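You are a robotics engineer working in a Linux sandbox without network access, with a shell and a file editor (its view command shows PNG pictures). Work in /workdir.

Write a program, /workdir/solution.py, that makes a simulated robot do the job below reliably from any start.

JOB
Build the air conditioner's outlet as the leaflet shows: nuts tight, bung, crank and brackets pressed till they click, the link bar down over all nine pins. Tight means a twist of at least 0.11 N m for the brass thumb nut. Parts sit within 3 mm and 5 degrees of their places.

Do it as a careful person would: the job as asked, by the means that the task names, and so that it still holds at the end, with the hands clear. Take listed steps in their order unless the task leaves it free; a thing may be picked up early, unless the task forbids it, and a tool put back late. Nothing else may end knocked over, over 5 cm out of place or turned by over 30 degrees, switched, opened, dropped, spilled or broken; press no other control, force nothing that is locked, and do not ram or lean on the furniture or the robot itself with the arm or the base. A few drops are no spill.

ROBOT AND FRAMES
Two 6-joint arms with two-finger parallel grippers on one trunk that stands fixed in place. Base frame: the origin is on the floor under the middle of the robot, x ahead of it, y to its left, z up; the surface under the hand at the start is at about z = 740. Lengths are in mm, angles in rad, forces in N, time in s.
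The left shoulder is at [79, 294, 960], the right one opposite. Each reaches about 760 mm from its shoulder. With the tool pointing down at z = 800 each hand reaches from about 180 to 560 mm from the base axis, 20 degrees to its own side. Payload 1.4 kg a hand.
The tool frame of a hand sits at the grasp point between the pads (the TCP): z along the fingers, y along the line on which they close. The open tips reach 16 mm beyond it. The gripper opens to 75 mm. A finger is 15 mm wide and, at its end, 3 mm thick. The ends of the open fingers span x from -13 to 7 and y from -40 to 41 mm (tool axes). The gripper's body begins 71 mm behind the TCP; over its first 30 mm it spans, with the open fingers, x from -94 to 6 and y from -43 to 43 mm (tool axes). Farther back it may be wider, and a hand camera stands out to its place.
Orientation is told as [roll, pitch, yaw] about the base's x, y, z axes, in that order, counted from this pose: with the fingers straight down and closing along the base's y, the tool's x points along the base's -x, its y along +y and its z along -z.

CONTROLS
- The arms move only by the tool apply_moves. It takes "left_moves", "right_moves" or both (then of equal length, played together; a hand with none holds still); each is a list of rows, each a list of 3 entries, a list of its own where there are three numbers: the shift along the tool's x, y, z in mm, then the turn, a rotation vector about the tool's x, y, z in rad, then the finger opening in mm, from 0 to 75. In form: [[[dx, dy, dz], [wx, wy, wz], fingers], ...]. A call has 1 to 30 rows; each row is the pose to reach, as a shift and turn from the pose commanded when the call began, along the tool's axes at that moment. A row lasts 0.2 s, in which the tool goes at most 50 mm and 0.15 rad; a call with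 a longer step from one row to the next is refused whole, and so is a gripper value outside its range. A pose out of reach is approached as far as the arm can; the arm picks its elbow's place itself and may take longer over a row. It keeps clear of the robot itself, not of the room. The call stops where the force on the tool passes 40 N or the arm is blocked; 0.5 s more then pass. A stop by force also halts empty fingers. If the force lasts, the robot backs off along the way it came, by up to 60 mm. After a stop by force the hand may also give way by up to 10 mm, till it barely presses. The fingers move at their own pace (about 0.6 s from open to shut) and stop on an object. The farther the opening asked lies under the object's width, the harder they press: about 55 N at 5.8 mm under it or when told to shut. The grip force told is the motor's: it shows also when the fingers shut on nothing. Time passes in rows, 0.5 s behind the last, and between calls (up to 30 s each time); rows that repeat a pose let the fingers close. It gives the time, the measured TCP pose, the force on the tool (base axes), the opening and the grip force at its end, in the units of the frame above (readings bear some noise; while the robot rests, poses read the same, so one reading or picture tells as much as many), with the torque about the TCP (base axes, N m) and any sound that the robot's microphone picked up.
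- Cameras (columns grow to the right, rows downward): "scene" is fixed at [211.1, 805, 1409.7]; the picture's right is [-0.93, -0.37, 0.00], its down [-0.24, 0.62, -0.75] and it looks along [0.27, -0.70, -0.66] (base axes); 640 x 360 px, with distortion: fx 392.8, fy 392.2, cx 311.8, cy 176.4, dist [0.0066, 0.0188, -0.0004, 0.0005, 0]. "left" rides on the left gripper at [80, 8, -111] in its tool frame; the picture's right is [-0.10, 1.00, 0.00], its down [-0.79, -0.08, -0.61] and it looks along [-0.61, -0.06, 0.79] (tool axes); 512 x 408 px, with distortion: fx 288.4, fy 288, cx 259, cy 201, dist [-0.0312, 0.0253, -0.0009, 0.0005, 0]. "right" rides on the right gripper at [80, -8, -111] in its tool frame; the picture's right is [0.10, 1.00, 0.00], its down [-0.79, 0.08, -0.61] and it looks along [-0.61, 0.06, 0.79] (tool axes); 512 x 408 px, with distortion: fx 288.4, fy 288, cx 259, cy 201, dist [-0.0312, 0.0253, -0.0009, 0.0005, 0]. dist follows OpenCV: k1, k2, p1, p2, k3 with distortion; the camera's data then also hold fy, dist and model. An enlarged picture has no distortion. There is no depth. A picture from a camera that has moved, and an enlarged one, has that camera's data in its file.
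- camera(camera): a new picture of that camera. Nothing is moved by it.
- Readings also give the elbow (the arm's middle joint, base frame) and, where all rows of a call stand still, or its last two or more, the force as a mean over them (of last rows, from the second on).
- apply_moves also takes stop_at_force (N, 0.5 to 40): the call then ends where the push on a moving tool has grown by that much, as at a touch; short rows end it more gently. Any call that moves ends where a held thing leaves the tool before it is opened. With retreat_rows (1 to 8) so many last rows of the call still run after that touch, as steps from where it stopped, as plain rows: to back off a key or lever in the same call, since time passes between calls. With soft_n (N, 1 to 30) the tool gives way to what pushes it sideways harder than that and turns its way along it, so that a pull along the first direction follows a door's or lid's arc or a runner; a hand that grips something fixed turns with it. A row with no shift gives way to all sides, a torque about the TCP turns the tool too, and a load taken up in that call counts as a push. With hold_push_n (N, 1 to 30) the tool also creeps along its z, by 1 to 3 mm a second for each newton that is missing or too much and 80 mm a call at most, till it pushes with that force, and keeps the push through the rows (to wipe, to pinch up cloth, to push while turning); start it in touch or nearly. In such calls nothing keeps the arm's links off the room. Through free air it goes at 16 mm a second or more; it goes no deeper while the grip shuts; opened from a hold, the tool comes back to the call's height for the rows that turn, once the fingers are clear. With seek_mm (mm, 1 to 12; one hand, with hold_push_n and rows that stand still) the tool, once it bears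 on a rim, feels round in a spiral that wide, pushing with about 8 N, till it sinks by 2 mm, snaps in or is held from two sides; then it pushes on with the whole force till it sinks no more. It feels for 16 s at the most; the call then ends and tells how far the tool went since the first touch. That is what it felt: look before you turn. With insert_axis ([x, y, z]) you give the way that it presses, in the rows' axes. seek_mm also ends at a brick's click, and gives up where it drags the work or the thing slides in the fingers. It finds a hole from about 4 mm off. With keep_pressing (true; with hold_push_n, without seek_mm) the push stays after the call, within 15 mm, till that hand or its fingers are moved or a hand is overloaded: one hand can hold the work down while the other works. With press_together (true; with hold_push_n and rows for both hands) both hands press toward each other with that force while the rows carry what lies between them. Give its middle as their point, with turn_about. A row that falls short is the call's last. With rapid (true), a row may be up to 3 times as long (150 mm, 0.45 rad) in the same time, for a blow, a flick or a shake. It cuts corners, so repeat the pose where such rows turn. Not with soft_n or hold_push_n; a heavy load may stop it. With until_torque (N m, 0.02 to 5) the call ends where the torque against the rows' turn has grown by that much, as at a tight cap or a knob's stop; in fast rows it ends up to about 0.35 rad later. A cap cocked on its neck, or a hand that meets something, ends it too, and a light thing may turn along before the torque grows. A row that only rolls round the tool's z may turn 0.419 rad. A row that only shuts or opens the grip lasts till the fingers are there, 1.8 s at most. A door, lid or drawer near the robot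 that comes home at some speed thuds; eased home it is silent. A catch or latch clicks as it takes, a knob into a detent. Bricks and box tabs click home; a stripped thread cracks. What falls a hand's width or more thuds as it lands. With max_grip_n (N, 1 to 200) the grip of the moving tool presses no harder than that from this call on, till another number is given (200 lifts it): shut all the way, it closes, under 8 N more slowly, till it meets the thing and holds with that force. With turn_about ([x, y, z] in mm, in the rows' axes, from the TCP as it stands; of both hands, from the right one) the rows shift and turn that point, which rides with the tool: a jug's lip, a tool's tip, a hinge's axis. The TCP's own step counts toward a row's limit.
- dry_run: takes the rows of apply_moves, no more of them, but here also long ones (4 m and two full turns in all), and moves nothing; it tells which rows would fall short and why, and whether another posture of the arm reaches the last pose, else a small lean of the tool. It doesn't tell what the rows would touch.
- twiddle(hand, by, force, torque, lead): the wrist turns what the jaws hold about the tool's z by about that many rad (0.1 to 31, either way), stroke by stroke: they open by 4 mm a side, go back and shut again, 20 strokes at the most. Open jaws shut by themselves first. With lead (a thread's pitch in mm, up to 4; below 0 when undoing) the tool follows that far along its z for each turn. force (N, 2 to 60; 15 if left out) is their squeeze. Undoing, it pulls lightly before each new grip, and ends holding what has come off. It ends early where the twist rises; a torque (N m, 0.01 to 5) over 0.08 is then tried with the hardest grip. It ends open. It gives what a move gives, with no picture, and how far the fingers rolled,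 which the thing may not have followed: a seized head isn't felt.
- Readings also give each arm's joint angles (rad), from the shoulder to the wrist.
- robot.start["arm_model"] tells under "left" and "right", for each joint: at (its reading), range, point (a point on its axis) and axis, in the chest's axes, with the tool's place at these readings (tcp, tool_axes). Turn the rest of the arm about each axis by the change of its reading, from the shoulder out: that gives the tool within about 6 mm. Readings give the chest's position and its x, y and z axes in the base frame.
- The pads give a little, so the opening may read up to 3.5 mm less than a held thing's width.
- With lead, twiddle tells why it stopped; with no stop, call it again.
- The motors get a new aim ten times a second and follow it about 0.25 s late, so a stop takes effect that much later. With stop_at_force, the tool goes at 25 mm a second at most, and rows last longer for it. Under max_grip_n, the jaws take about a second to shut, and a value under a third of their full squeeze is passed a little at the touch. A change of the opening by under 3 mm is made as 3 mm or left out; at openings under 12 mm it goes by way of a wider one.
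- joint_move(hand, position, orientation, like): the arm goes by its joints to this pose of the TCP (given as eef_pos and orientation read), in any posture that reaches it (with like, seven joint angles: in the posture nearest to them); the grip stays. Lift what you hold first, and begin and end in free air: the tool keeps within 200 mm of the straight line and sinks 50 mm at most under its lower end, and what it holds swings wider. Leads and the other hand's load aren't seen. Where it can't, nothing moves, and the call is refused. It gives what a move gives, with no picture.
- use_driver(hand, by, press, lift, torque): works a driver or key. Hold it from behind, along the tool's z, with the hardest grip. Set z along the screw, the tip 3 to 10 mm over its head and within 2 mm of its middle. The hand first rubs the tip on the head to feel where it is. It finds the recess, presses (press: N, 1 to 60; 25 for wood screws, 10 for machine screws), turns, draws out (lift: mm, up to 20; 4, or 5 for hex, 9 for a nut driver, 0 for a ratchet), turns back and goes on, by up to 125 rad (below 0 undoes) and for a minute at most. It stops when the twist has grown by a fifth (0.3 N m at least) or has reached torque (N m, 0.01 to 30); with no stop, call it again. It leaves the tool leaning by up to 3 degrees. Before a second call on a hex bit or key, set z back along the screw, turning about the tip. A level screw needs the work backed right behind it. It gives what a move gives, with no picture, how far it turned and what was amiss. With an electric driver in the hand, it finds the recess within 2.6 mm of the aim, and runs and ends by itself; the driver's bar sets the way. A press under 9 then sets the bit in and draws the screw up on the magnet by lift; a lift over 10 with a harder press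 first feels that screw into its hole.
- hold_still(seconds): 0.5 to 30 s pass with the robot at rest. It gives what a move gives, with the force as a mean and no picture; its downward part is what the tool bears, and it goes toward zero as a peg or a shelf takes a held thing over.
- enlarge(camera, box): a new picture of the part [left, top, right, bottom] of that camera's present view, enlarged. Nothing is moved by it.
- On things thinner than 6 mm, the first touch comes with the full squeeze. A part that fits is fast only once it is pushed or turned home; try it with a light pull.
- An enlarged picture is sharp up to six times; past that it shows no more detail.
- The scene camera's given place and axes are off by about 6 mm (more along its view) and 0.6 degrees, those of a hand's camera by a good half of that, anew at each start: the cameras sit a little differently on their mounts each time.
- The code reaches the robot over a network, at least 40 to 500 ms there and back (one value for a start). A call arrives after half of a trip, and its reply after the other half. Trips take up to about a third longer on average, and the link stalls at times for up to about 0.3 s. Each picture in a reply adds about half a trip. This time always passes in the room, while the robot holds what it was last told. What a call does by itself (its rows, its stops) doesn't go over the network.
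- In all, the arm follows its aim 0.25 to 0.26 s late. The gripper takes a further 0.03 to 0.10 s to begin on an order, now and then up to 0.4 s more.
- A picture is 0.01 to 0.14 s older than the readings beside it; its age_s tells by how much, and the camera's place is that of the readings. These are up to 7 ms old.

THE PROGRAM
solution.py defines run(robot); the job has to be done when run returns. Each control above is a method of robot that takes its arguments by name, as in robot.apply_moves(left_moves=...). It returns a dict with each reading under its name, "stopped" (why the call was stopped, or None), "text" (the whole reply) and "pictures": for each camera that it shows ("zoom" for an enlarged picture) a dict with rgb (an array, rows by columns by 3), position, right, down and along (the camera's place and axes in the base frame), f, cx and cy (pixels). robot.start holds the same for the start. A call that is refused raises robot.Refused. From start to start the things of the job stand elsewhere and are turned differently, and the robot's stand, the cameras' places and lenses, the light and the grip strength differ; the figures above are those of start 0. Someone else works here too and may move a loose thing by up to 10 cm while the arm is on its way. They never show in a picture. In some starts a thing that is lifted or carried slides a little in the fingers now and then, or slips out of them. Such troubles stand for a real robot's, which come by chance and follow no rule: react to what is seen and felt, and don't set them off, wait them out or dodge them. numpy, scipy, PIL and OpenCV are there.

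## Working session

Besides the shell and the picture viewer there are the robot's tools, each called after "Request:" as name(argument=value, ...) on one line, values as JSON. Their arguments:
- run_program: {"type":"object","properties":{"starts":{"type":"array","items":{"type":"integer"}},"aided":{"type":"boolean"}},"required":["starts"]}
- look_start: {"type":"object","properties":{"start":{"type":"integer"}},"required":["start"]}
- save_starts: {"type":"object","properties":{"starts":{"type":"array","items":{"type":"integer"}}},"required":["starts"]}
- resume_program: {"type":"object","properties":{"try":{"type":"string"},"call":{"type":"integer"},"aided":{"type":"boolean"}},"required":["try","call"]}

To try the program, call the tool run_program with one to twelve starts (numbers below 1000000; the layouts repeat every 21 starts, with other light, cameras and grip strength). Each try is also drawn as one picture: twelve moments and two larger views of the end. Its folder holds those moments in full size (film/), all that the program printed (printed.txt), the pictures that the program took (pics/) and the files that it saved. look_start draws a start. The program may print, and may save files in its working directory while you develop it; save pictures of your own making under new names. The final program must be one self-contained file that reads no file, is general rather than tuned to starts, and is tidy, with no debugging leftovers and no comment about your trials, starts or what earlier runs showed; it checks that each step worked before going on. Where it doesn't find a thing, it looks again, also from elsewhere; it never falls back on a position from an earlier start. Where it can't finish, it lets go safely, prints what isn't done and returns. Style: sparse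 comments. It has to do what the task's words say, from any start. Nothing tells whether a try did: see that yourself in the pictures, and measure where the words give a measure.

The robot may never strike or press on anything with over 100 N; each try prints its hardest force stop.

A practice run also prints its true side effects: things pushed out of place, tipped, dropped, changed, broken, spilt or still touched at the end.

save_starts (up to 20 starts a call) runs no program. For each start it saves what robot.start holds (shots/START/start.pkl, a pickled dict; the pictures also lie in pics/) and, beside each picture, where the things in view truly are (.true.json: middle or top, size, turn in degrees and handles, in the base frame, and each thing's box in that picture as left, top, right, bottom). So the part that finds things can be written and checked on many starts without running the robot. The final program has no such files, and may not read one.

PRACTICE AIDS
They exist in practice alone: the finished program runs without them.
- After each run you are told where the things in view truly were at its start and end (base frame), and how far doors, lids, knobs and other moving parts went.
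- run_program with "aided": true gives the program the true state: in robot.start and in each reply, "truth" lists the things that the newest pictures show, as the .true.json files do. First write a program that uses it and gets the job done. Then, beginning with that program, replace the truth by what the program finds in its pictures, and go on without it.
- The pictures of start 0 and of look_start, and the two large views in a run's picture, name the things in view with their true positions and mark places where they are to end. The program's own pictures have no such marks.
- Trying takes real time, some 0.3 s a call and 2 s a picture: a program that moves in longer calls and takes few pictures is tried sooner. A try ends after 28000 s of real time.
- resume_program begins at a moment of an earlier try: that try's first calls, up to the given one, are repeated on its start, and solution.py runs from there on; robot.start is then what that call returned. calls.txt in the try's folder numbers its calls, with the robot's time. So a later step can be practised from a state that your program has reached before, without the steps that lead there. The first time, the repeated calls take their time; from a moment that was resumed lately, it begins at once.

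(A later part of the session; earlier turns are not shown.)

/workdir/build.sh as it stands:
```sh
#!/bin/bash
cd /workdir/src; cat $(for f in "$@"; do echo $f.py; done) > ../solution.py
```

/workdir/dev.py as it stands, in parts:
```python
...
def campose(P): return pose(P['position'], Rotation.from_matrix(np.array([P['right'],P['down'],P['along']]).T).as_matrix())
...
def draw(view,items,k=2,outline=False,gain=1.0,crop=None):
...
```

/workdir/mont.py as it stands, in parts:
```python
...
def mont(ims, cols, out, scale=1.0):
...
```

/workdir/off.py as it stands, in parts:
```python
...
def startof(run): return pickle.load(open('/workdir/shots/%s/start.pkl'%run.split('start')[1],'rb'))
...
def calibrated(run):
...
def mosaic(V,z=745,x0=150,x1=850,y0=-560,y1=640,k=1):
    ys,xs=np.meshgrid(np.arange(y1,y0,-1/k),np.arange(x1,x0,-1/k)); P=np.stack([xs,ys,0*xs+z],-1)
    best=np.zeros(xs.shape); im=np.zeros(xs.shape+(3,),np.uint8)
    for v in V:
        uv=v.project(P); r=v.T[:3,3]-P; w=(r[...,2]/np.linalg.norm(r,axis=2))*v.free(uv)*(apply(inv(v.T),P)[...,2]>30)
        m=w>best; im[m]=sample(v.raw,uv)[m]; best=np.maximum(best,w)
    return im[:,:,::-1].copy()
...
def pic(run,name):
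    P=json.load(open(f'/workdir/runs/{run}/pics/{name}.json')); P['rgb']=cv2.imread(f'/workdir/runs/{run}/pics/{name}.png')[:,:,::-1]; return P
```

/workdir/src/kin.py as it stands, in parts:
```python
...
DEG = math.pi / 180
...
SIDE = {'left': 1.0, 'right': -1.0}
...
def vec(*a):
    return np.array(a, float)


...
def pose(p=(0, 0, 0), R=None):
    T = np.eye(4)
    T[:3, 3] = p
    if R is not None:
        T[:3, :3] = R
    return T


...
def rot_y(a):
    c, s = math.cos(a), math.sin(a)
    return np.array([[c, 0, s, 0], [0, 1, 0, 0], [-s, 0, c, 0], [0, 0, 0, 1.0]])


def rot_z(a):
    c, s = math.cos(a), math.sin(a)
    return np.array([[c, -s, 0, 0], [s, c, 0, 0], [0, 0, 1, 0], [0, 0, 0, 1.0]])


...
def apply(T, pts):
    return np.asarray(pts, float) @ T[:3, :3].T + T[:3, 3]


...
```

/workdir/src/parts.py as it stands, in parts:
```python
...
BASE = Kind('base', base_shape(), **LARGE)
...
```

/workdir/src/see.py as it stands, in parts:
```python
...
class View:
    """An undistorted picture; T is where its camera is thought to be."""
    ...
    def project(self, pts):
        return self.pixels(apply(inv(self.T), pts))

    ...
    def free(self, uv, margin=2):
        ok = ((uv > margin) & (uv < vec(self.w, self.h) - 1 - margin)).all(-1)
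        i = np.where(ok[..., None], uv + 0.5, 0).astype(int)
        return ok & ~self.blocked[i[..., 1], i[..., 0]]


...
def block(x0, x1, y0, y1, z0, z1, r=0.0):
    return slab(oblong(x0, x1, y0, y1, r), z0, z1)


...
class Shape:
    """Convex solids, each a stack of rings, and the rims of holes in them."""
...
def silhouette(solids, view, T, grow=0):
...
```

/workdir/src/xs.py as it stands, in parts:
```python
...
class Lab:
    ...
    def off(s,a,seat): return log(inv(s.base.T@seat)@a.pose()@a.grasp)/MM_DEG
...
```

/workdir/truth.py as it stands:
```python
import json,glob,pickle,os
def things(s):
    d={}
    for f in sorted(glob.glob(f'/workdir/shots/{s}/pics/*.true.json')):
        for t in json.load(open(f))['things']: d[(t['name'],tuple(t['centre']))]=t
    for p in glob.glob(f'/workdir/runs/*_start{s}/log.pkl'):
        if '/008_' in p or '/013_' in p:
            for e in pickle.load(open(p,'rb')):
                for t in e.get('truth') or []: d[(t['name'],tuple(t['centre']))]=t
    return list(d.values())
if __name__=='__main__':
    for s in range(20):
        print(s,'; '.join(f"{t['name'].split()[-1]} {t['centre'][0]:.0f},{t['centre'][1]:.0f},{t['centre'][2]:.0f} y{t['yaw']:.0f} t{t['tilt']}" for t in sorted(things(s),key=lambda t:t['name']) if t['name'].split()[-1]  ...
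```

```bash
cd /workdir
python - <<'E'
from truth import *
from collections import defaultdict
N=defaultdict(list)
for s in range(20):
    for t in things(s): N[t['name']].append((s,t))
for n,L in N.items():
    if n.split()[-1] in('base','bracket','bung','nut','motor','crank','vane','louvre','bar'): continue
    print(n,len(L),L[0][1]['size'],[(s,*map(int,t['centre']),int(t['yaw'])) for s,t in L[:5]])
E
```

```text
ribbed board 1 [300.0, 124.0, 18.0] [(6, 335, 18, 749, -89)]
vane block 1 [90.0, 300.0, 15.0] [(6, 449, 290, 747, -90)]
```

```bash
cd /workdir && python - <<'E'
from off import *
ims=[]
for s in range(20):
    im=cv2.imread(f'shots/{s}/pics/000_scene.png')[:,40:480]; cv2.putText(im,str(s),(4,20),0,.7,(0,0,255),2); ims.append(im)
mont(ims,5,'v/a.png',.8)
E
```

```text
(no output)
```

View /workdir/v/a.png

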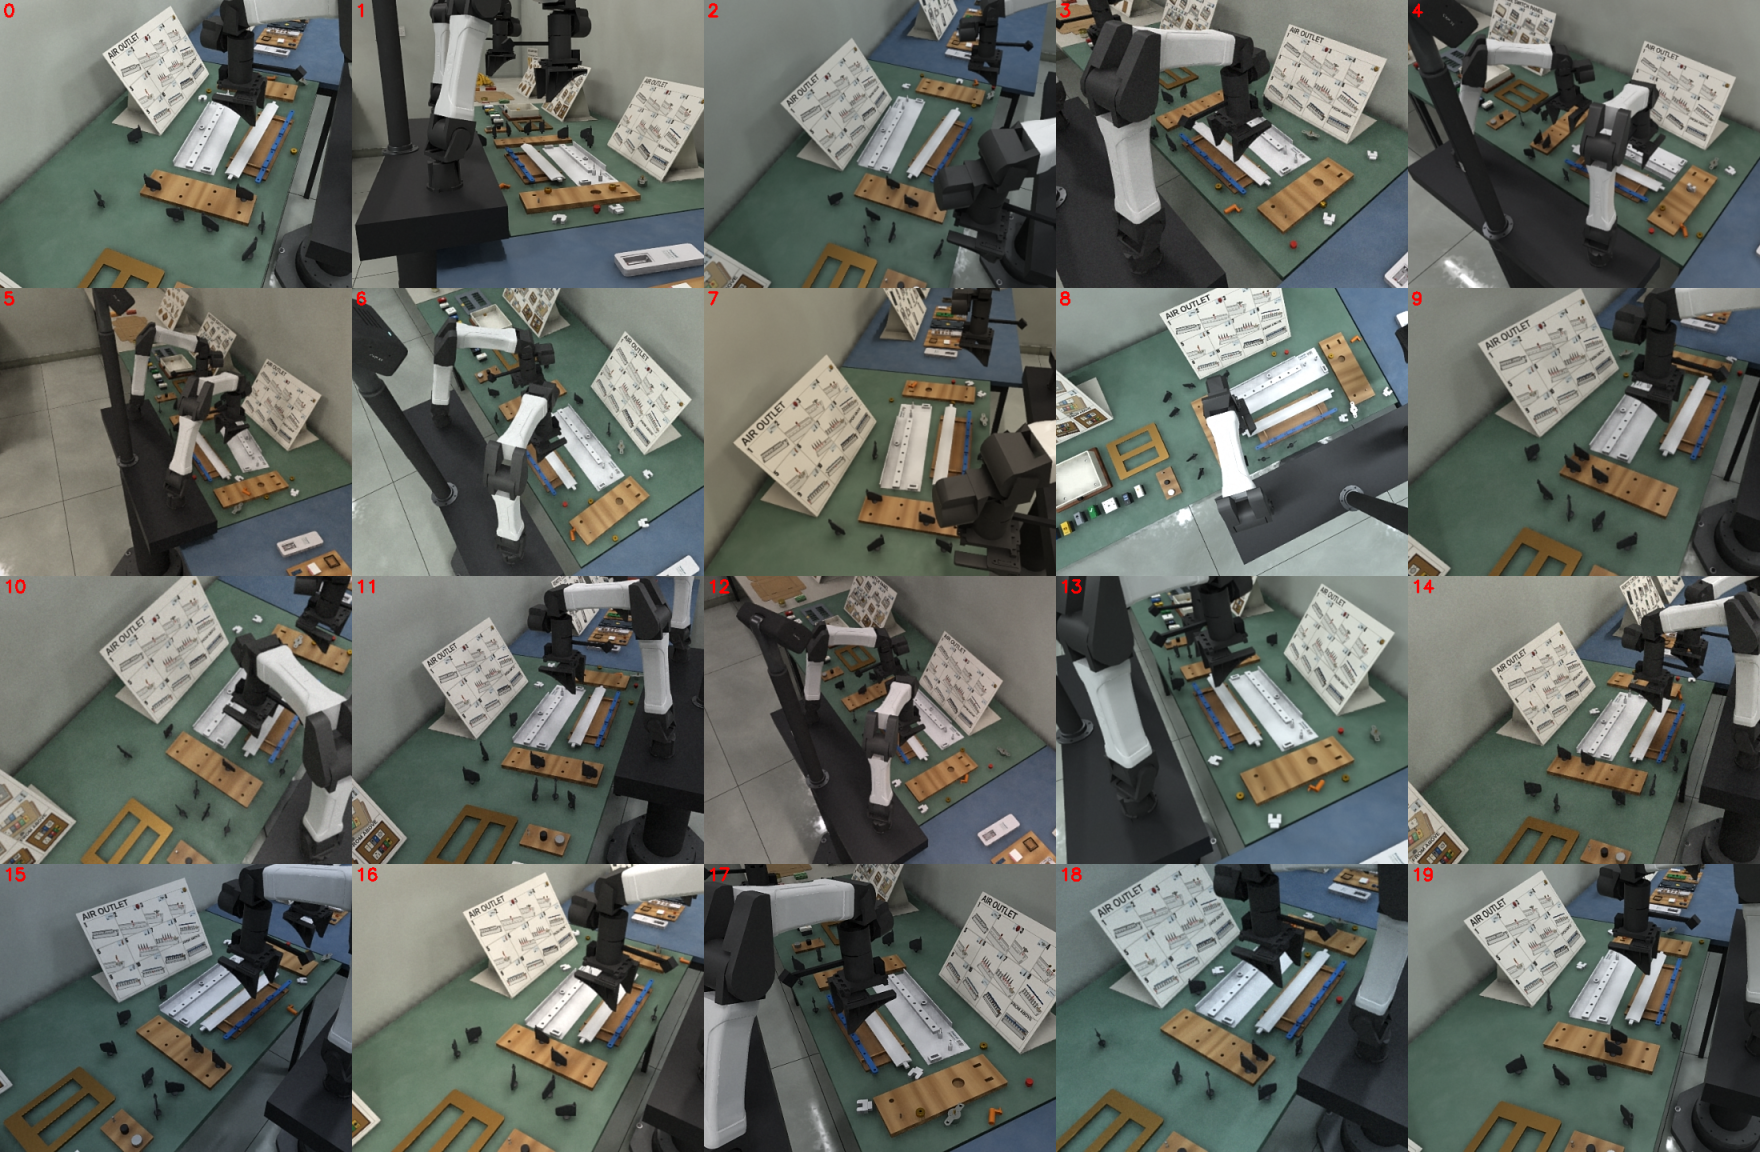

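```bash
cd /workdir && cat runs/013_start8/pics/01[5-9]_zoom.json | cut -c1-400; python - <<'E'
from off import *
ims=[]
beam=Shape([block(-130,130,-400,400,860,920)],step=10)
for s in (0,1,8,12):
    P=startof(f'start{s}')['pictures']['scene']; v=View(P,campose(P)); ims.append(draw(v,[(beam,np.eye(4))],1.4,gain=1.8))
mont(ims,2,'v/a.png',1)
E
```

```text
{"position": [153.4, -166.7, 865.0], "right": [0.2277, 0.9737, 0.0063], "down": [0.755, -0.1807, 0.6304], "along": [0.6149, -0.1388, -0.7763], "f": 755.7, "cx": 260.8, "cy": 272.4, "age_s": 0.045}
```

View /workdir/v/a.png

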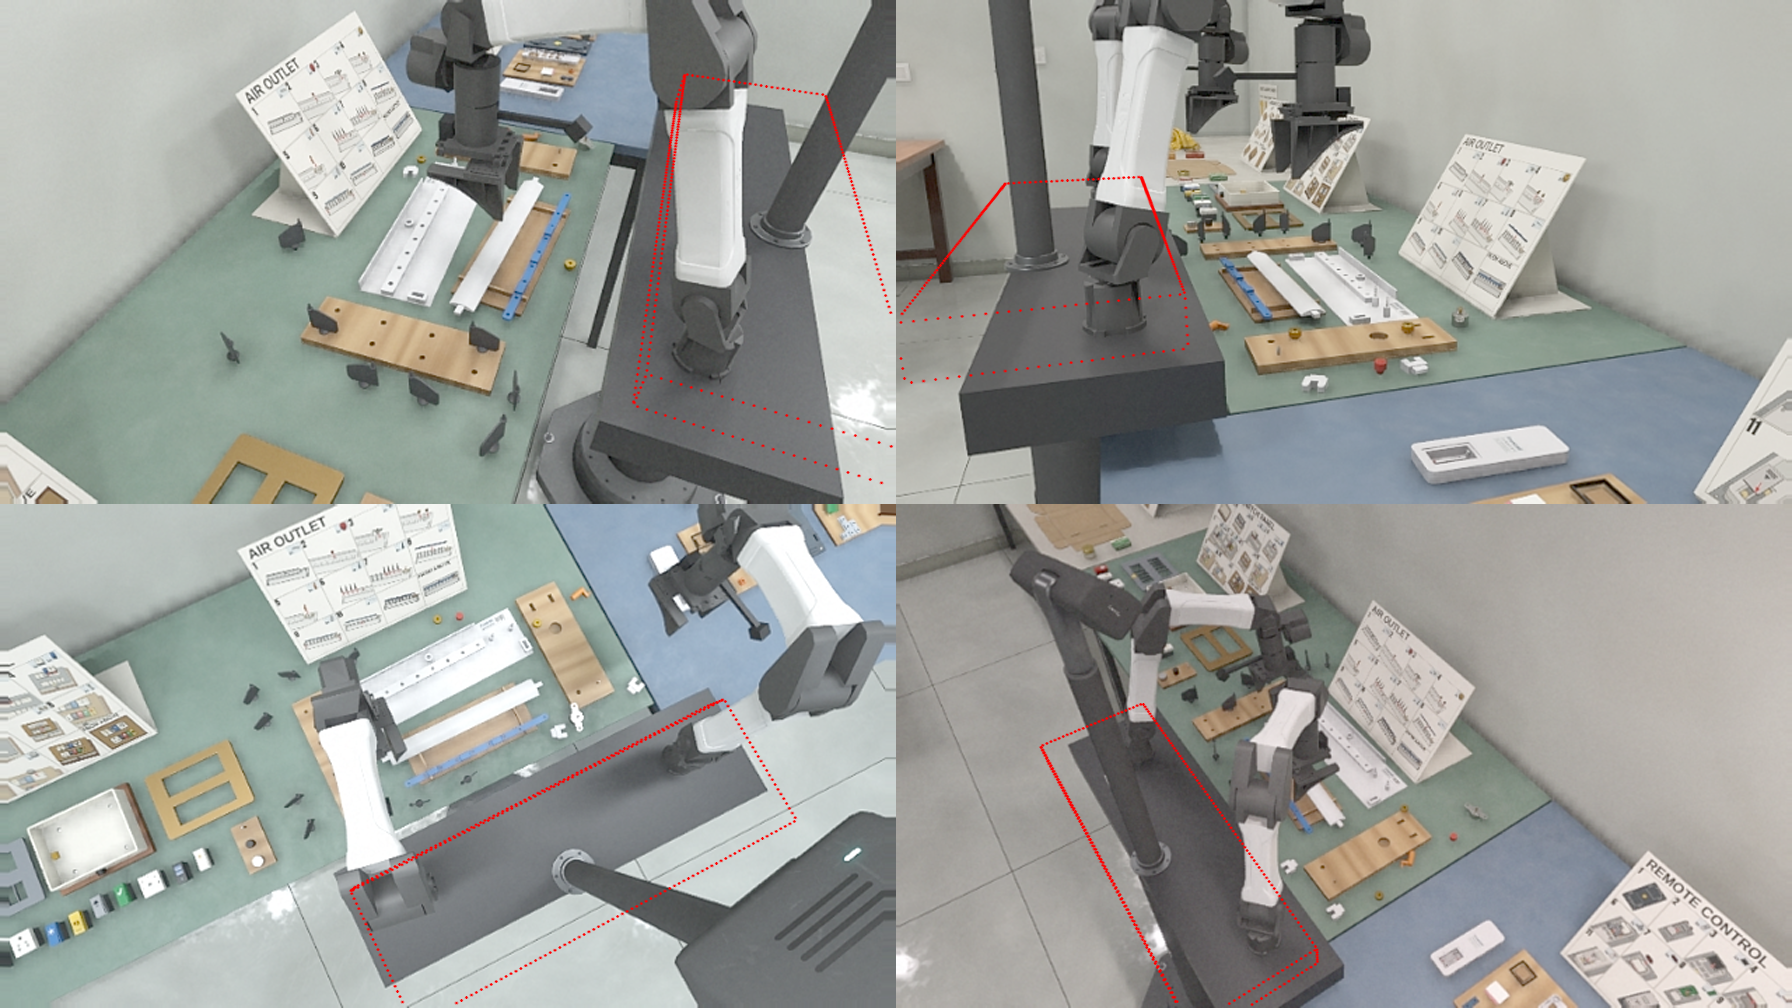

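```bash
cd /workdir && python - <<'E'
from off import *
from scipy.optimize import least_squares
V={}
for s in (0,1,8,12):
    P=startof(f'start{s}')['pictures']['scene']; V[s]=View(P,campose(P))
off={0:(0,0),1:(896,0),8:(0,504),12:(896,504)}
# corner = (front?, left?, top?)
obs=[(1,(0,0,1),(960,393)),(1,(1,0,1),(1224,362)),(1,(0,0,0),(966,453)),(1,(1,0,0),(1226,416)),(1,(1,1,1),(1168,212)),(8,(1,0,1),(709,688)),(8,(0,0,1),(767,791)),(8,(0,1,1),(388,986)),(12,(1,0,1),(1343,962)),(12,(0,1,1),(1070,744)),(0,(1,1,1),(597,422)),(0,(1,1,0),(590,445)),(0,(0,0,1),(784,105))]
def res(p): return np.concatenate([V[s].project(vec(p[c[0]],p[2+c[1]],p[4+c[2]]))-(vec(*uv)-off[s])/1.4 for s,c,uv in obs])
r=least_squares(res,[-100,130,-400,400,860,920]); print(r.x,np.abs(r.fun).max())
# leaflet: corners TL,TR,BL,BR
for s,c in ((0,[(235,93),(356,11),(334,234),(424,123)]),(1,[(1465,135),(1586,159),(1398,254),(1494,317)]),(12,[(1372,600),(1474,688),(1331,690),(1421,781)])):
    def res(p):
        T=pose((p[0],p[1],742))@rot_z(p[2])@rot_y(p[3]); return (V[s].project(apply(T,[(0,210,p[4]),(0,-210,p[4]),(0,210,0),(0,-210,0)]))-(np.array(c)-off[s])/1.4).ravel()
    r=least_squares(res,[650,0,0,.5,297]); print(s,r.x[:2],r.x[2:4]/DEG,r.x[4],np.abs(r.fun).max())
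E
```

```text
[ -78.86  164.11 -429.39  428.    792.75  853.  ] 7.001826386128755
0 [675.3  -74.66] [-0.79 31.45] 296.2330187257275 3.4648226230031725
1 [658.12  56.52] [-1.51 30.29] 297.01314120634436 0.846334392854942
12 [658.06 120.98] [-0.7  26.44] 294.9255965641927 0.4597655322522769
```

```bash
cd /workdir
./build.sh kin xl x4
```

```text
(no output)
```

Request:
run_program(starts=[10,11,12,13,14,15,16,17,18,19], aided=true)

```text
start 10: the program ran to its end; ended at 91 s after 66 calls; force stops 0; side effects: none; picture: runs/016_start10/film.png
truly, at the start (base frame, mm): air outlet base middle [469.0, -39.0, 759.0], turned -90.0 degrees; vane middle [394.0, 402.0, 774.0], turned 81.0 degrees; vane middle [263.0, 365.0, 774.0], turned 18.0 degrees; vane middle [220.0, 133.0, 774.0], turned -170.0 degrees; vane middle [357.0, 218.0, 778.0], turned -90.0 degrees; vane middle [335.0, 366.0, 774.0], turned -173.0 degrees; vane middle [396.0, 331.0, 774.0], turned -151.0 degrees; vane middle [581.0, 225.0, 774.0], turned 9.0 degrees; vane middle [642.0, 359.0, 774.0], turned -86.0 degrees; swing motor middle [421.0, -342.0, 759.0], turned -85.0 degrees; link bar middle [271.0, -48.0, 763.0], turned -88.0 degrees; louvre middle [344.0, -45.0, 763.0], turned -88.0 degrees; drain bung middle [322.0, -438.0, 749.0], turned -94.0 degrees; brass thumb nut middle [242.0, -399.0, 762.0], turned 65.0 degrees; brass thumb nut middle [368.0, -368.0, 762.0], turned 89.0 degrees; louvre bracket middle [611.0, -365.0, 746.0], turned -177.0 degrees
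truly, at the end (base frame, mm): air outlet base middle [469.0, -39.0, 759.0], turned -90.0 degrees; vane middle [394.0, 402.0, 774.0], turned 81.0 degrees; vane middle [263.0, 365.0, 774.0], turned 18.0 degrees; vane middle [220.0, 133.0, 774.0], turned -170.0 degrees; vane middle [357.0, 218.0, 778.0], turned -90.0 degrees; vane middle [335.0, 366.0, 774.0], turned -173.0 degrees; vane middle [396.0, 331.0, 774.0], turned -151.0 degrees; vane middle [581.0, 225.0, 774.0], turned 9.0 degrees; vane middle [642.0, 359.0, 774.0], turned -86.0 degrees; swing motor middle [421.0, -342.0, 759.0], turned -85.0 degrees; link bar middle [271.0, -48.0, 763.0], turned -88.0 degrees; louvre middle [344.0, -45.0, 763.0], turned -88.0 degrees; drain bung middle [322.0, -438.0, 749.0], turned -94.0 degrees; brass thumb nut middle [242.0, -399.0, 762.0], turned 65.0 degrees; brass thumb nut middle [368.0, -368.0, 762.0], turned 89.0 degrees; louvre bracket middle [611.0, -365.0, 746.0], turned -177.0 degrees

start 11: the program ran to its end; ended at 91 s after 66 calls; force stops 0; side effects: none; picture: runs/016_start11/film.png
truly, at the start (base frame, mm): air outlet base middle [470.0, 51.0, 759.0], turned -92.0 degrees; vane middle [249.0, 351.0, 778.0], turned -89.0 degrees; vane middle [372.0, 468.0, 774.0], turned -176.0 degrees; vane middle [568.0, 466.0, 774.0], turned -78.0 degrees; vane middle [268.0, 465.0, 774.0], turned 40.0 degrees; vane middle [409.0, 354.0, 778.0], turned -89.0 degrees; vane middle [582.0, 362.0, 774.0], turned -126.0 degrees; vane middle [575.0, 161.0, 774.0], turned -5.0 degrees; vane middle [320.0, 449.0, 774.0], turned -167.0 degrees; swing motor middle [219.0, -309.0, 755.0], turned -162.0 degrees; link bar middle [265.0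, 35.0, 763.0], turned -89.0 degrees; louvre middle [338.0, 36.0, 763.0], turned -89.0 degrees; drain bung middle [213.0, -231.0, 749.0], turned 1.0 degrees; brass thumb nut middle [394.0, -350.0, 747.0], turned -176.0 degrees; brass thumb nut middle [208.0, -100.0, 747.0], turned -100.0 degrees; louvre bracket middle [608.0, -306.0, 746.0], turned 99.0 degrees
truly, at the end (base frame, mm): air outlet base middle [470.0, 51.0, 759.0], turned -92.0 degrees; vane middle [249.0, 351.0, 778.0], turned -89.0 degrees; vane middle [372.0, 468.0, 774.0], turned -176.0 degrees; vane middle [568.0, 466.0, 774.0], turned -78.0 degrees; vane middle [268.0, 465.0, 774.0], turned 40.0 degrees; vane middle [409.0, 354.0, 778.0], turned -89.0 degrees; vane middle [582.0, 362.0, 774.0], turned -126.0 degrees; vane middle [575.0, 161.0, 774.0], turned -5.0 degrees; vane middle [320.0, 449.0, 774.0], turned -167.0 degrees; swing motor middle [219.0, -309.0, 755.0], turned -162.0 degrees; link bar middle [265.0, 35.0, 763.0], turned -89.0 degrees; louvre middle [338.0, 36.0, 763.0], turned -89.0 degrees; drain bung middle [213.0, -231.0, 749.0], turned 1.0 degrees; brass thumb nut middle [394.0, -350.0, 747.0], turned -176.0 degrees; brass thumb nut middle [208.0, -100.0, 747.0], turned -100.0 degrees; louvre bracket middle [608.0, -306.0, 746.0], turned 99.0 degrees

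start 12: the program ran to its end; ended at 105 s after 66 calls; force stops 0; side effects: none; picture: runs/016_start12/film.png
truly, at the start (base frame, mm): air outlet base middle [539.0, 119.0, 759.0], turned -89.0 degrees; vane middle [242.0, 278.0, 774.0], turned -27.0 degrees; vane middle [231.0, 141.0, 774.0], turned -157.0 degrees; vane middle [357.0, 412.0, 778.0], turned -90.0 degrees; vane middle [600.0, 372.0, 774.0], turned 168.0 degrees; vane middle [454.0, 471.0, 774.0], turned 49.0 degrees; vane middle [283.0, 513.0, 774.0], turned -111.0 degrees; vane middle [641.0, 441.0, 774.0], turned -17.0 degrees; vane middle [695.0, 420.0, 774.0], turned 156.0 degrees; swing motor middle [686.0, -253.0, 755.0], turned -77.0 degrees; link bar middle [324.0, 102.0, 763.0], turned -94.0 degrees; louvre middle [397.0, 97.0, 763.0], turned -94.0 degrees; drain bung middle [592.0, -278.0, 749.0], turned 50.0 degrees; brass thumb nut middle [542.0, -150.0, 762.0], turned 3.0 degrees; brass thumb nut middle [350.0, -304.0, 747.0], turned -1.0 degrees; louvre bracket middle [248.0, -280.0, 746.0], turned -1.0 degrees
truly, at the end (base frame, mm): air outlet base middle [539.0, 119.0, 759.0], turned -89.0 degrees; vane middle [242.0, 278.0, 774.0], turned -27.0 degrees; vane middle [231.0, 141.0, 774.0], turned -157.0 degrees; vane middle [357.0, 412.0, 778.0], turned -90.0 degrees; vane middle [600.0, 372.0, 774.0], turned 168.0 degrees; vane middle [454.0, 471.0, 774.0], turned 49.0 degrees; vane middle [283.0, 513.0, 774.0], turned -111.0 degrees; vane middle [641.0, 441.0, 774.0], turned -17.0 degrees; vane middle [695.0, 420.0, 774.0], turned 156.0 degrees; swing motor middle [686.0, -253.0, 755.0], turned -77.0 degrees; link bar middle [324.0, 102.0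, 763.0], turned -94.0 degrees; louvre middle [397.0, 97.0, 763.0], turned -94.0 degrees; drain bung middle [592.0, -278.0, 749.0], turned 50.0 degrees; brass thumb nut middle [542.0, -150.0, 762.0], turned 3.0 degrees; brass thumb nut middle [350.0, -304.0, 747.0], turned -1.0 degrees; louvre bracket middle [248.0, -280.0, 746.0], turned -1.0 degrees

start 13: the program ran to its end; ended at 102 s after 66 calls; force stops 0; side effects: none; picture: runs/016_start13/film.png
truly, at the start (base frame, mm): air outlet base middle [504.0, -15.0, 759.0], turned -90.0 degrees; vane middle [315.0, 434.0, 774.0], turned -170.0 degrees; vane middle [261.0, 322.0, 774.0], turned -18.0 degrees; vane middle [407.0, 312.0, 778.0], turned -90.0 degrees; vane middle [261.0, 211.0, 774.0], turned 102.0 degrees; vane middle [697.0, 334.0, 774.0], turned -127.0 degrees; vane middle [506.0, 399.0, 774.0], turned 108.0 degrees; vane middle [360.0, 405.0, 774.0], turned 159.0 degrees; vane middle [631.0, 76.0, 774.0], turned -6.0 degrees; swing motor middle [716.0, -298.0, 755.0], turned 61.0 degrees; link bar middle [313.0, 20.0, 763.0], turned -90.0 degrees; louvre middle [386.0, 20.0, 763.0], turned -90.0 degrees; drain bung middle [636.0, -237.0, 749.0], turned -63.0 degrees; brass thumb nut middle [541.0, -386.0, 747.0], turned 122.0 degrees; brass thumb nut middle [273.0, -307.0, 747.0], turned -42.0 degrees; louvre bracket middle [257.0, -165.0, 746.0], turned 132.0 degrees
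truly, at the end (base frame, mm): air outlet base middle [504.0, -15.0, 759.0], turned -90.0 degrees; vane middle [315.0, 434.0, 774.0], turned -170.0 degrees; vane middle [261.0, 322.0, 774.0], turned -18.0 degrees; vane middle [407.0, 312.0, 778.0], turned -90.0 degrees; vane middle [261.0, 211.0, 774.0], turned 102.0 degrees; vane middle [697.0, 334.0, 774.0], turned -127.0 degrees; vane middle [506.0, 399.0, 774.0], turned 108.0 degrees; vane middle [360.0, 405.0, 774.0], turned 159.0 degrees; vane middle [631.0, 76.0, 774.0], turned -6.0 degrees; swing motor middle [716.0, -298.0, 755.0], turned 61.0 degrees; link bar middle [313.0, 20.0, 763.0], turned -90.0 degrees; louvre middle [386.0, 20.0, 763.0], turned -90.0 degrees; drain bung middle [636.0, -237.0, 749.0], turned -63.0 degrees; brass thumb nut middle [541.0, -386.0, 747.0], turned 122.0 degrees; brass thumb nut middle [273.0, -307.0, 747.0], turned -42.0 degrees; louvre bracket middle [257.0, -165.0, 746.0], turned 132.0 degrees

start 14: the program ran to its end; ended at 95 s after 66 calls; force stops 0; side effects: none; picture: runs/016_start14/film.png
truly, at the start (base frame, mm): air outlet base middle [526.0, 100.0, 759.0], turned -90.0 degrees; vane middle [262.0, 274.0, 774.0], turned 24.0 degrees; vane middle [259.0, 179.0, 774.0], turned 37.0 degrees; vane middle [300.0, 399.0, 774.0], turned 178.0 degrees; vane middle [379.0, 468.0, 774.0], turned 72.0 degrees; vane middle [532.0, 545.0, 774.0], turned 22.0 degrees; vane middle [522.0, 358.0, 778.0], turned -88.0 degrees; vane middle [619.0, 522.0, 774.0], turned -59.0 degrees; vane middle [602.0, 361.0, 778.0], turned -88.0 degrees; swing motor middle [554.0, -187.0, 759.0], turned -91.0 degrees; link bar middle [316.0, 100.0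, 763.0], turned -90.0 degrees; louvre middle [389.0, 100.0, 763.0], turned -90.0 degrees; drain bung middle [389.0, -281.0, 749.0], turned 122.0 degrees; brass thumb nut middle [584.0, -279.0, 747.0], turned 157.0 degrees; brass thumb nut middle [472.0, -283.0, 747.0], turned 138.0 degrees; louvre bracket middle [626.0, 71.0, 746.0], turned 40.0 degrees
truly, at the end (base frame, mm): air outlet base middle [526.0, 100.0, 759.0], turned -90.0 degrees; vane middle [262.0, 274.0, 774.0], turned 24.0 degrees; vane middle [259.0, 179.0, 774.0], turned 37.0 degrees; vane middle [300.0, 399.0, 774.0], turned 178.0 degrees; vane middle [379.0, 468.0, 774.0], turned 72.0 degrees; vane middle [532.0, 545.0, 774.0], turned 22.0 degrees; vane middle [522.0, 358.0, 778.0], turned -88.0 degrees; vane middle [619.0, 522.0, 774.0], turned -59.0 degrees; vane middle [602.0, 361.0, 778.0], turned -88.0 degrees; swing motor middle [554.0, -187.0, 759.0], turned -91.0 degrees; link bar middle [316.0, 100.0, 763.0], turned -90.0 degrees; louvre middle [389.0, 100.0, 763.0], turned -90.0 degrees; drain bung middle [389.0, -281.0, 749.0], turned 122.0 degrees; brass thumb nut middle [584.0, -279.0, 747.0], turned 157.0 degrees; brass thumb nut middle [472.0, -283.0, 747.0], turned 138.0 degrees; louvre bracket middle [626.0, 71.0, 746.0], turned 40.0 degrees

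start 15: the program ran to its end; ended at 116 s after 66 calls; force stops 0; side effects: none; picture: runs/016_start15/film.png
truly, at the start (base frame, mm): air outlet base middle [576.0, 100.0, 759.0], turned -90.0 degrees; vane middle [458.0, 514.0, 774.0], turned 17.0 degrees; vane middle [345.0, 365.0, 778.0], turned -93.0 degrees; vane middle [673.0, 251.0, 774.0], turned 15.0 degrees; vane middle [425.0, 362.0, 778.0], turned -93.0 degrees; vane middle [677.0, 411.0, 774.0], turned 2.0 degrees; vane middle [375.0, 565.0, 774.0], turned -132.0 degrees; vane middle [615.0, 520.0, 774.0], turned 118.0 degrees; vane middle [381.0, 496.0, 774.0], turned -44.0 degrees; swing motor middle [341.0, -299.0, 755.0], turned 81.0 degrees; link bar middle [382.0, 102.0, 763.0], turned -93.0 degrees; louvre middle [455.0, 99.0, 763.0], turned -93.0 degrees; drain bung middle [506.0, -292.0, 749.0], turned 153.0 degrees; brass thumb nut middle [418.0, -296.0, 747.0], turned -29.0 degrees; brass thumb nut middle [710.0, -224.0, 747.0], turned 157.0 degrees; louvre bracket middle [349.0, -118.0, 746.0], turned 36.0 degrees
truly, at the end (base frame, mm): air outlet base middle [576.0, 100.0, 759.0], turned -90.0 degrees; vane middle [458.0, 514.0, 774.0], turned 17.0 degrees; vane middle [345.0, 365.0, 778.0], turned -93.0 degrees; vane middle [673.0, 251.0, 774.0], turned 15.0 degrees; vane middle [425.0, 362.0, 778.0], turned -93.0 degrees; vane middle [677.0, 411.0, 774.0], turned 2.0 degrees; vane middle [375.0, 565.0, 774.0], turned -132.0 degrees; vane middle [615.0, 520.0, 774.0], turned 118.0 degrees; vane middle [381.0, 496.0, 774.0], turned -44.0 degrees; swing motor middle [341.0, -299.0, 755.0], turned 81.0 degrees; link bar middle [382.0, 102.0,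 763.0], turned -93.0 degrees; louvre middle [455.0, 99.0, 763.0], turned -93.0 degrees; drain bung middle [506.0, -292.0, 749.0], turned 153.0 degrees; brass thumb nut middle [418.0, -296.0, 747.0], turned -29.0 degrees; brass thumb nut middle [710.0, -224.0, 747.0], turned 157.0 degrees; louvre bracket middle [349.0, -118.0, 746.0], turned 36.0 degrees

start 16: the program ran to its end; ended at 78 s after 66 calls; force stops 0; side effects: none; picture: runs/016_start16/film.png
truly, at the start (base frame, mm): air outlet base middle [516.0, 69.0, 759.0], turned -90.0 degrees; vane middle [252.0, 58.0, 774.0], turned 6.0 degrees; vane middle [319.0, 480.0, 774.0], turned 120.0 degrees; vane middle [407.0, 362.0, 778.0], turned -90.0 degrees; vane middle [382.0, 451.0, 774.0], turned 173.0 degrees; vane middle [472.0, 469.0, 774.0], turned -154.0 degrees; vane middle [487.0, 318.0, 778.0], turned -90.0 degrees; vane middle [660.0, 398.0, 774.0], turned -12.0 degrees; vane middle [667.0, 463.0, 774.0], turned 45.0 degrees; swing motor middle [365.0, -329.0, 755.0], turned -71.0 degrees; link bar middle [317.0, 70.0, 763.0], turned -90.0 degrees; louvre middle [390.0, 69.0, 763.0], turned -90.0 degrees; drain bung middle [444.0, -169.0, 749.0], turned -124.0 degrees; brass thumb nut middle [653.0, -284.0, 747.0], turned -17.0 degrees; louvre bracket middle [718.0, -298.0, 746.0], turned 138.0 degrees; louvre bracket middle [622.0, -46.0, 746.0], turned -122.0 degrees
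truly, at the end (base frame, mm): air outlet base middle [516.0, 69.0, 759.0], turned -90.0 degrees; vane middle [252.0, 58.0, 774.0], turned 6.0 degrees; vane middle [319.0, 480.0, 774.0], turned 120.0 degrees; vane middle [407.0, 362.0, 778.0], turned -90.0 degrees; vane middle [382.0, 451.0, 774.0], turned 173.0 degrees; vane middle [472.0, 469.0, 774.0], turned -154.0 degrees; vane middle [487.0, 318.0, 778.0], turned -90.0 degrees; vane middle [660.0, 398.0, 774.0], turned -12.0 degrees; vane middle [667.0, 463.0, 774.0], turned 45.0 degrees; swing motor middle [365.0, -329.0, 755.0], turned -71.0 degrees; link bar middle [317.0, 70.0, 763.0], turned -90.0 degrees; louvre middle [390.0, 69.0, 763.0], turned -90.0 degrees; drain bung middle [444.0, -169.0, 749.0], turned -124.0 degrees; brass thumb nut middle [653.0, -284.0, 747.0], turned -17.0 degrees; brass thumb nut middle [484.0, -215.0, 762.0], turned -157.0 degrees; louvre bracket middle [622.0, -46.0, 746.0], turned -122.0 degrees

start 17: the program ran to its end; ended at 81 s after 66 calls; force stops 0; side effects: none; picture: runs/016_start17/film.png
truly, at the start (base frame, mm): air outlet base middle [576.0, 100.0, 759.0], turned -90.0 degrees; vane middle [312.0, 403.0, 774.0], turned 171.0 degrees; vane middle [509.0, 515.0, 774.0], turned -29.0 degrees; vane middle [318.0, 238.0, 774.0], turned 172.0 degrees; vane middle [466.0, 353.0, 778.0], turned -92.0 degrees; vane middle [409.0, 519.0, 774.0], turned 155.0 degrees; vane middle [668.0, 508.0, 774.0], turned -91.0 degrees; vane middle [739.0, 417.0, 774.0], turned -126.0 degrees; vane middle [326.0, 470.0, 774.0], turned 38.0 degrees; swing motor middle [489.0, -269.0, 755.0], turned -154.0 degrees; link bar middle [376.0,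 96.0, 763.0], turned -88.0 degrees; louvre middle [449.0, 98.0, 763.0], turned -88.0 degrees; drain bung middle [694.0, -271.0, 749.0], turned -155.0 degrees; brass thumb nut middle [424.0, -236.0, 762.0], turned -87.0 degrees; brass thumb nut middle [671.0, -118.0, 747.0], turned 21.0 degrees; louvre bracket middle [327.0, -152.0, 746.0], turned -21.0 degrees
truly, at the end (base frame, mm): air outlet base middle [576.0, 100.0, 759.0], turned -90.0 degrees; vane middle [312.0, 403.0, 774.0], turned 171.0 degrees; vane middle [509.0, 515.0, 774.0], turned -29.0 degrees; vane middle [318.0, 238.0, 774.0], turned 172.0 degrees; vane middle [466.0, 353.0, 778.0], turned -92.0 degrees; vane middle [409.0, 519.0, 774.0], turned 155.0 degrees; vane middle [668.0, 508.0, 774.0], turned -91.0 degrees; vane middle [739.0, 417.0, 774.0], turned -126.0 degrees; vane middle [326.0, 470.0, 774.0], turned 38.0 degrees; swing motor middle [489.0, -269.0, 755.0], turned -154.0 degrees; link bar middle [376.0, 96.0, 763.0], turned -88.0 degrees; louvre middle [449.0, 98.0, 763.0], turned -88.0 degrees; drain bung middle [694.0, -271.0, 749.0], turned -155.0 degrees; brass thumb nut middle [424.0, -236.0, 762.0], turned -87.0 degrees; brass thumb nut middle [671.0, -118.0, 747.0], turned 21.0 degrees; louvre bracket middle [327.0, -152.0, 746.0], turned -21.0 degrees

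start 18: the program ran to its end; ended at 84 s after 66 calls; force stops 0; side effects: none; picture: runs/016_start18/film.png
truly, at the start (base frame, mm): air outlet base middle [476.0, 100.0, 759.0], turned -90.0 degrees; vane middle [297.0, 408.0, 778.0], turned -94.0 degrees; vane middle [294.0, 364.0, 778.0], turned -94.0 degrees; vane middle [666.0, 516.0, 774.0], turned 65.0 degrees; vane middle [228.0, 292.0, 774.0], turned 8.0 degrees; vane middle [574.0, 246.0, 774.0], turned -37.0 degrees; vane middle [227.0, 442.0, 774.0], turned -28.0 degrees; vane middle [430.0, 502.0, 774.0], turned 33.0 degrees; vane middle [342.0, 500.0, 774.0], turned -140.0 degrees; swing motor middle [373.0, -288.0, 755.0], turned 178.0 degrees; link bar middle [266.0, 100.0, 763.0], turned -90.0 degrees; louvre middle [339.0, 100.0, 763.0], turned -90.0 degrees; drain bung middle [214.0, 78.0, 749.0], turned 73.0 degrees; brass thumb nut middle [314.0, -286.0, 747.0], turned 133.0 degrees; brass thumb nut middle [386.0, -67.0, 747.0], turned 125.0 degrees; louvre bracket middle [488.0, -278.0, 746.0], turned 178.0 degrees
truly, at the end (base frame, mm): air outlet base middle [476.0, 100.0, 759.0], turned -90.0 degrees; vane middle [297.0, 408.0, 778.0], turned -94.0 degrees; vane middle [294.0, 364.0, 778.0], turned -94.0 degrees; vane middle [666.0, 516.0, 774.0], turned 65.0 degrees; vane middle [228.0, 292.0, 774.0], turned 8.0 degrees; vane middle [574.0, 246.0, 774.0], turned -37.0 degrees; vane middle [227.0, 442.0, 774.0], turned -28.0 degrees; vane middle [430.0, 502.0, 774.0], turned 33.0 degrees; vane middle [342.0, 500.0, 774.0], turned -140.0 degrees; swing motor middle [373.0, -288.0, 755.0], turned 178.0 degrees; link bar middle [266.0, 100.0, 763.0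], turned -90.0 degrees; louvre middle [339.0, 100.0, 763.0], turned -90.0 degrees; drain bung middle [214.0, 78.0, 749.0], turned 73.0 degrees; brass thumb nut middle [314.0, -286.0, 747.0], turned 133.0 degrees; louvre bracket middle [488.0, -278.0, 746.0], turned 178.0 degrees; crank middle [499.0, -176.0, 761.0], turned 111.0 degrees

start 19: the program ran to its end; ended at 95 s after 66 calls; force stops 0; side effects: none; picture: runs/016_start19/film.png
truly, at the start (base frame, mm): air outlet base middle [521.0, 31.0, 759.0], turned -87.0 degrees; vane middle [305.0, 504.0, 774.0], turned 51.0 degrees; vane middle [481.0, 459.0, 774.0], turned -105.0 degrees; vane middle [394.0, 342.0, 778.0], turned -89.0 degrees; vane middle [395.0, 298.0, 778.0], turned -89.0 degrees; vane middle [600.0, 466.0, 774.0], turned 132.0 degrees; vane middle [259.0, 219.0, 774.0], turned 44.0 degrees; vane middle [642.0, 229.0, 774.0], turned -160.0 degrees; vane middle [408.0, 417.0, 774.0], turned 100.0 degrees; swing motor middle [398.0, -364.0, 755.0], turned -118.0 degrees; link bar middle [316.0, 25.0, 763.0], turned -89.0 degrees; louvre middle [389.0, 26.0, 763.0], turned -89.0 degrees; drain bung middle [497.0, -248.0, 752.0], turned -90.0 degrees; brass thumb nut middle [265.0, -325.0, 747.0], turned -165.0 degrees; louvre bracket middle [648.0, -13.0, 746.0], turned 82.0 degrees; louvre bracket middle [633.0, -286.0, 746.0], turned -31.0 degrees
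truly, at the end (base frame, mm): air outlet base middle [521.0, 31.0, 759.0], turned -87.0 degrees; vane middle [305.0, 504.0, 774.0], turned 51.0 degrees; vane middle [481.0, 459.0, 774.0], turned -105.0 degrees; vane middle [394.0, 342.0, 778.0], turned -89.0 degrees; vane middle [395.0, 298.0, 778.0], turned -89.0 degrees; vane middle [600.0, 466.0, 774.0], turned 132.0 degrees; vane middle [642.0, 229.0, 774.0], turned -160.0 degrees; vane middle [408.0, 417.0, 774.0], turned 100.0 degrees; swing motor middle [398.0, -364.0, 755.0], turned -118.0 degrees; link bar middle [316.0, 25.0, 763.0], turned -89.0 degrees; louvre middle [389.0, 26.0, 763.0], turned -89.0 degrees; drain bung middle [497.0, -248.0, 752.0], turned -90.0 degrees; brass thumb nut middle [569.0, -325.0, 747.0], turned 112.0 degrees; brass thumb nut middle [265.0, -325.0, 747.0], turned -165.0 degrees; louvre bracket middle [648.0, -13.0, 746.0], turned 82.0 degrees; louvre bracket middle [633.0, -286.0, 746.0], turned -31.0 degrees
```

```bash
cd /workdir && sed -i "s/'\/013_' in p/'\/016_' in p/" truth.py && cat >> off.py <<'E'
def runof(s): return f'008_start{s}' if s<10 else f'016_start{s}'
E
cat > t_col.py <<'E'
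from off import *
from collections import defaultdict
S=defaultdict(list)
for s in range(20):
    B,base,V,L=calibrated(runof(s)); th=things(s)
    bar=[t for t in th if t['name']=='link bar'][0]; lv=[t for t in th if t['name']=='louvre'][0]
    th=th+[dict(name='wood',centre=(np.array(bar['centre'])*.6+np.array(lv['centre'])*.4-(0,0,15)).tolist())]
    W={}
    for h in SIDE:
        px=[]
        for v in V:
            if v.hand==h: m=silhouette(BASE.shape.solids[:1],v,base.T)&~v.blocked; px.append(v.img[m])
        W[h]=np.percentile(np.vstack(px),70,axis=0)
    tab=[]
    for v in V:
        c=v.img/W[v.hand]; hsv=cv2.cvtColor(c.astype(np.float32),cv2.COLOR_RGB2HSV)
        g=(hsv[...,0]>100)&(hsv[...,0]<190)&(hsv[...,1]>.12)&~v.blocked; tab.append(np.median(hsv[g],0)); S['table'].append(tab[-1])
        for t in th:
            p=np.array(t['centre'],float); n=t['name'].split()[-1]
            if n=='nut': p+=(0,6,5)
            uv=v.project(p)
            if v.free(uv[None],6)[0] and np.linalg.norm(p-v.T[:3,3])<520: S[n].append(hsv[int(uv[1]+.5),int(uv[0]+.5)])
    tab=np.array(tab); print(s,W['left'].astype(int),W['right'].astype(int),'table V',tab[:,2].min().round(2),tab[:,2].max().round(2))
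for n,a in S.items():
    a=np.array(a); a[:,0]=(a[:,0]+40)%360-40; print(n,len(a),*[np.percentile(a[:,i],[3,15,50,85,97]) for i in range(3)])
E
python t_col.py
```

```text
0 [186 189 189] [194 195 189] table V 0.42 0.54
1 [211 196 186] [181 175 171] table V 0.41 0.58
2 [206 215 221] [207 214 218] table V 0.44 0.54
3 [204 204 206] [179 179 177] table V 0.4 0.5
4 [165 164 162] [165 166 165] table V 0.4 0.53
5 [175 168 157] [194 190 181] table V 0.37 0.56
6 [184 187 189] [182 195 200] table V 0.44 0.53
7 [185 190 188] [189 181 173] table V 0.43 0.58
8 [184 191 197] [183 191 198] table V 0.44 0.6
9 [161 161 158] [171 165 164] table V 0.41 0.51
10 [223 217 216] [212 196 188] table V 0.42 0.61
11 [151 151 157] [176 177 183] table V 0.4 0.58
12 [181 177 175] [131 133 134] table V 0.39 0.52
13 [155 163 162] [172 177 181] table V 0.41 0.54
14 [161 159 159] [180 179 178] table V 0.39 0.53
15 [175 178 181] [179 191 204] table V 0.39 0.5
16 [218 207 199] [202 193 190] table V 0.4 0.58
17 [182 185 194] [177 179 183] table V 0.39 0.57
18 [169 177 185] [181 190 198] table V 0.39 0.53
19 [172 173 173] [164 172 178] table V 0.41 0.55
table 320 [128.73 132.68 139.18 145.44 148.04] [0.16 0.17 0.19 0.2  0.21] [0.4  0.43 0.47 0.52 0.57]
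base 123 [-19.91  11.73 201.81 256.06 304.3 ] [0.   0.   0.01 0.01 0.03] [0.66 0.73 0.85 0.97 1.06]
vane 505 [ 22.03  33.12 145.68 190.39 223.16] [0.02 0.05 0.09 0.15 0.24] [0.09 0.11 0.14 0.21 0.32]
louvre 110 [  5.94  37.21 163.42 232.23 267.66] [0.   0.   0.   0.01 0.01] [0.92 0.95 1.02 1.12 1.16]
bar 86 [213.94 214.47 215.47 216.46 217.15] [0.49 0.57 0.63 0.69 0.72] [0.6  0.67 0.74 0.8  0.87]
nut 159 [36.44 40.2  41.36 44.16 62.69] [0.35 0.72 0.79 0.83 0.88] [0.29 0.46 0.61 1.04 1.3 ]
bracket 114 [-18.61  12.4  172.33 266.69 310.79] [0.   0.   0.01 0.01 0.03] [0.39 0.9  1.02 1.14 1.21]
wood 89 [27.85 28.35 29.06 29.73 30.22] [0.41 0.45 0.49 0.52 0.55] [0.51 0.56 0.62 0.69 0.76]
bung 71 [2.54 3.17 3.64 4.25 6.55] [0.7  0.73 0.75 0.8  0.85] [0.25 0.46 0.71 0.83 0.9 ]
crank 31 [ 23.27  23.9   30.25 112.42 132.83] [0.14 0.15 0.5  0.71 0.83] [0.2  0.23 0.39 0.71 0.83]
motor 66 [39.64 41.18 50.37 63.42 90.03] [0.03 0.05 0.11 0.21 0.53] [0.41 0.45 0.56 0.8  1.19]
board 9 [26.19 28.2  29.06 29.58 29.89] [0.4  0.41 0.46 0.51 0.51] [0.51 0.52 0.55 0.63 0.69]
block 10 [28.68 29.46 31.44 31.68 32.34] [0.46 0.46 0.48 0.51 0.51] [0.65 0.7  0.75 0.82 0.86]
knob 1 [29.84 29.84 29.84 29.84 29.84] [0.01 0.01 0.01 0.01 0.01] [0.84 0.84 0.84 0.84 0.84]
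```

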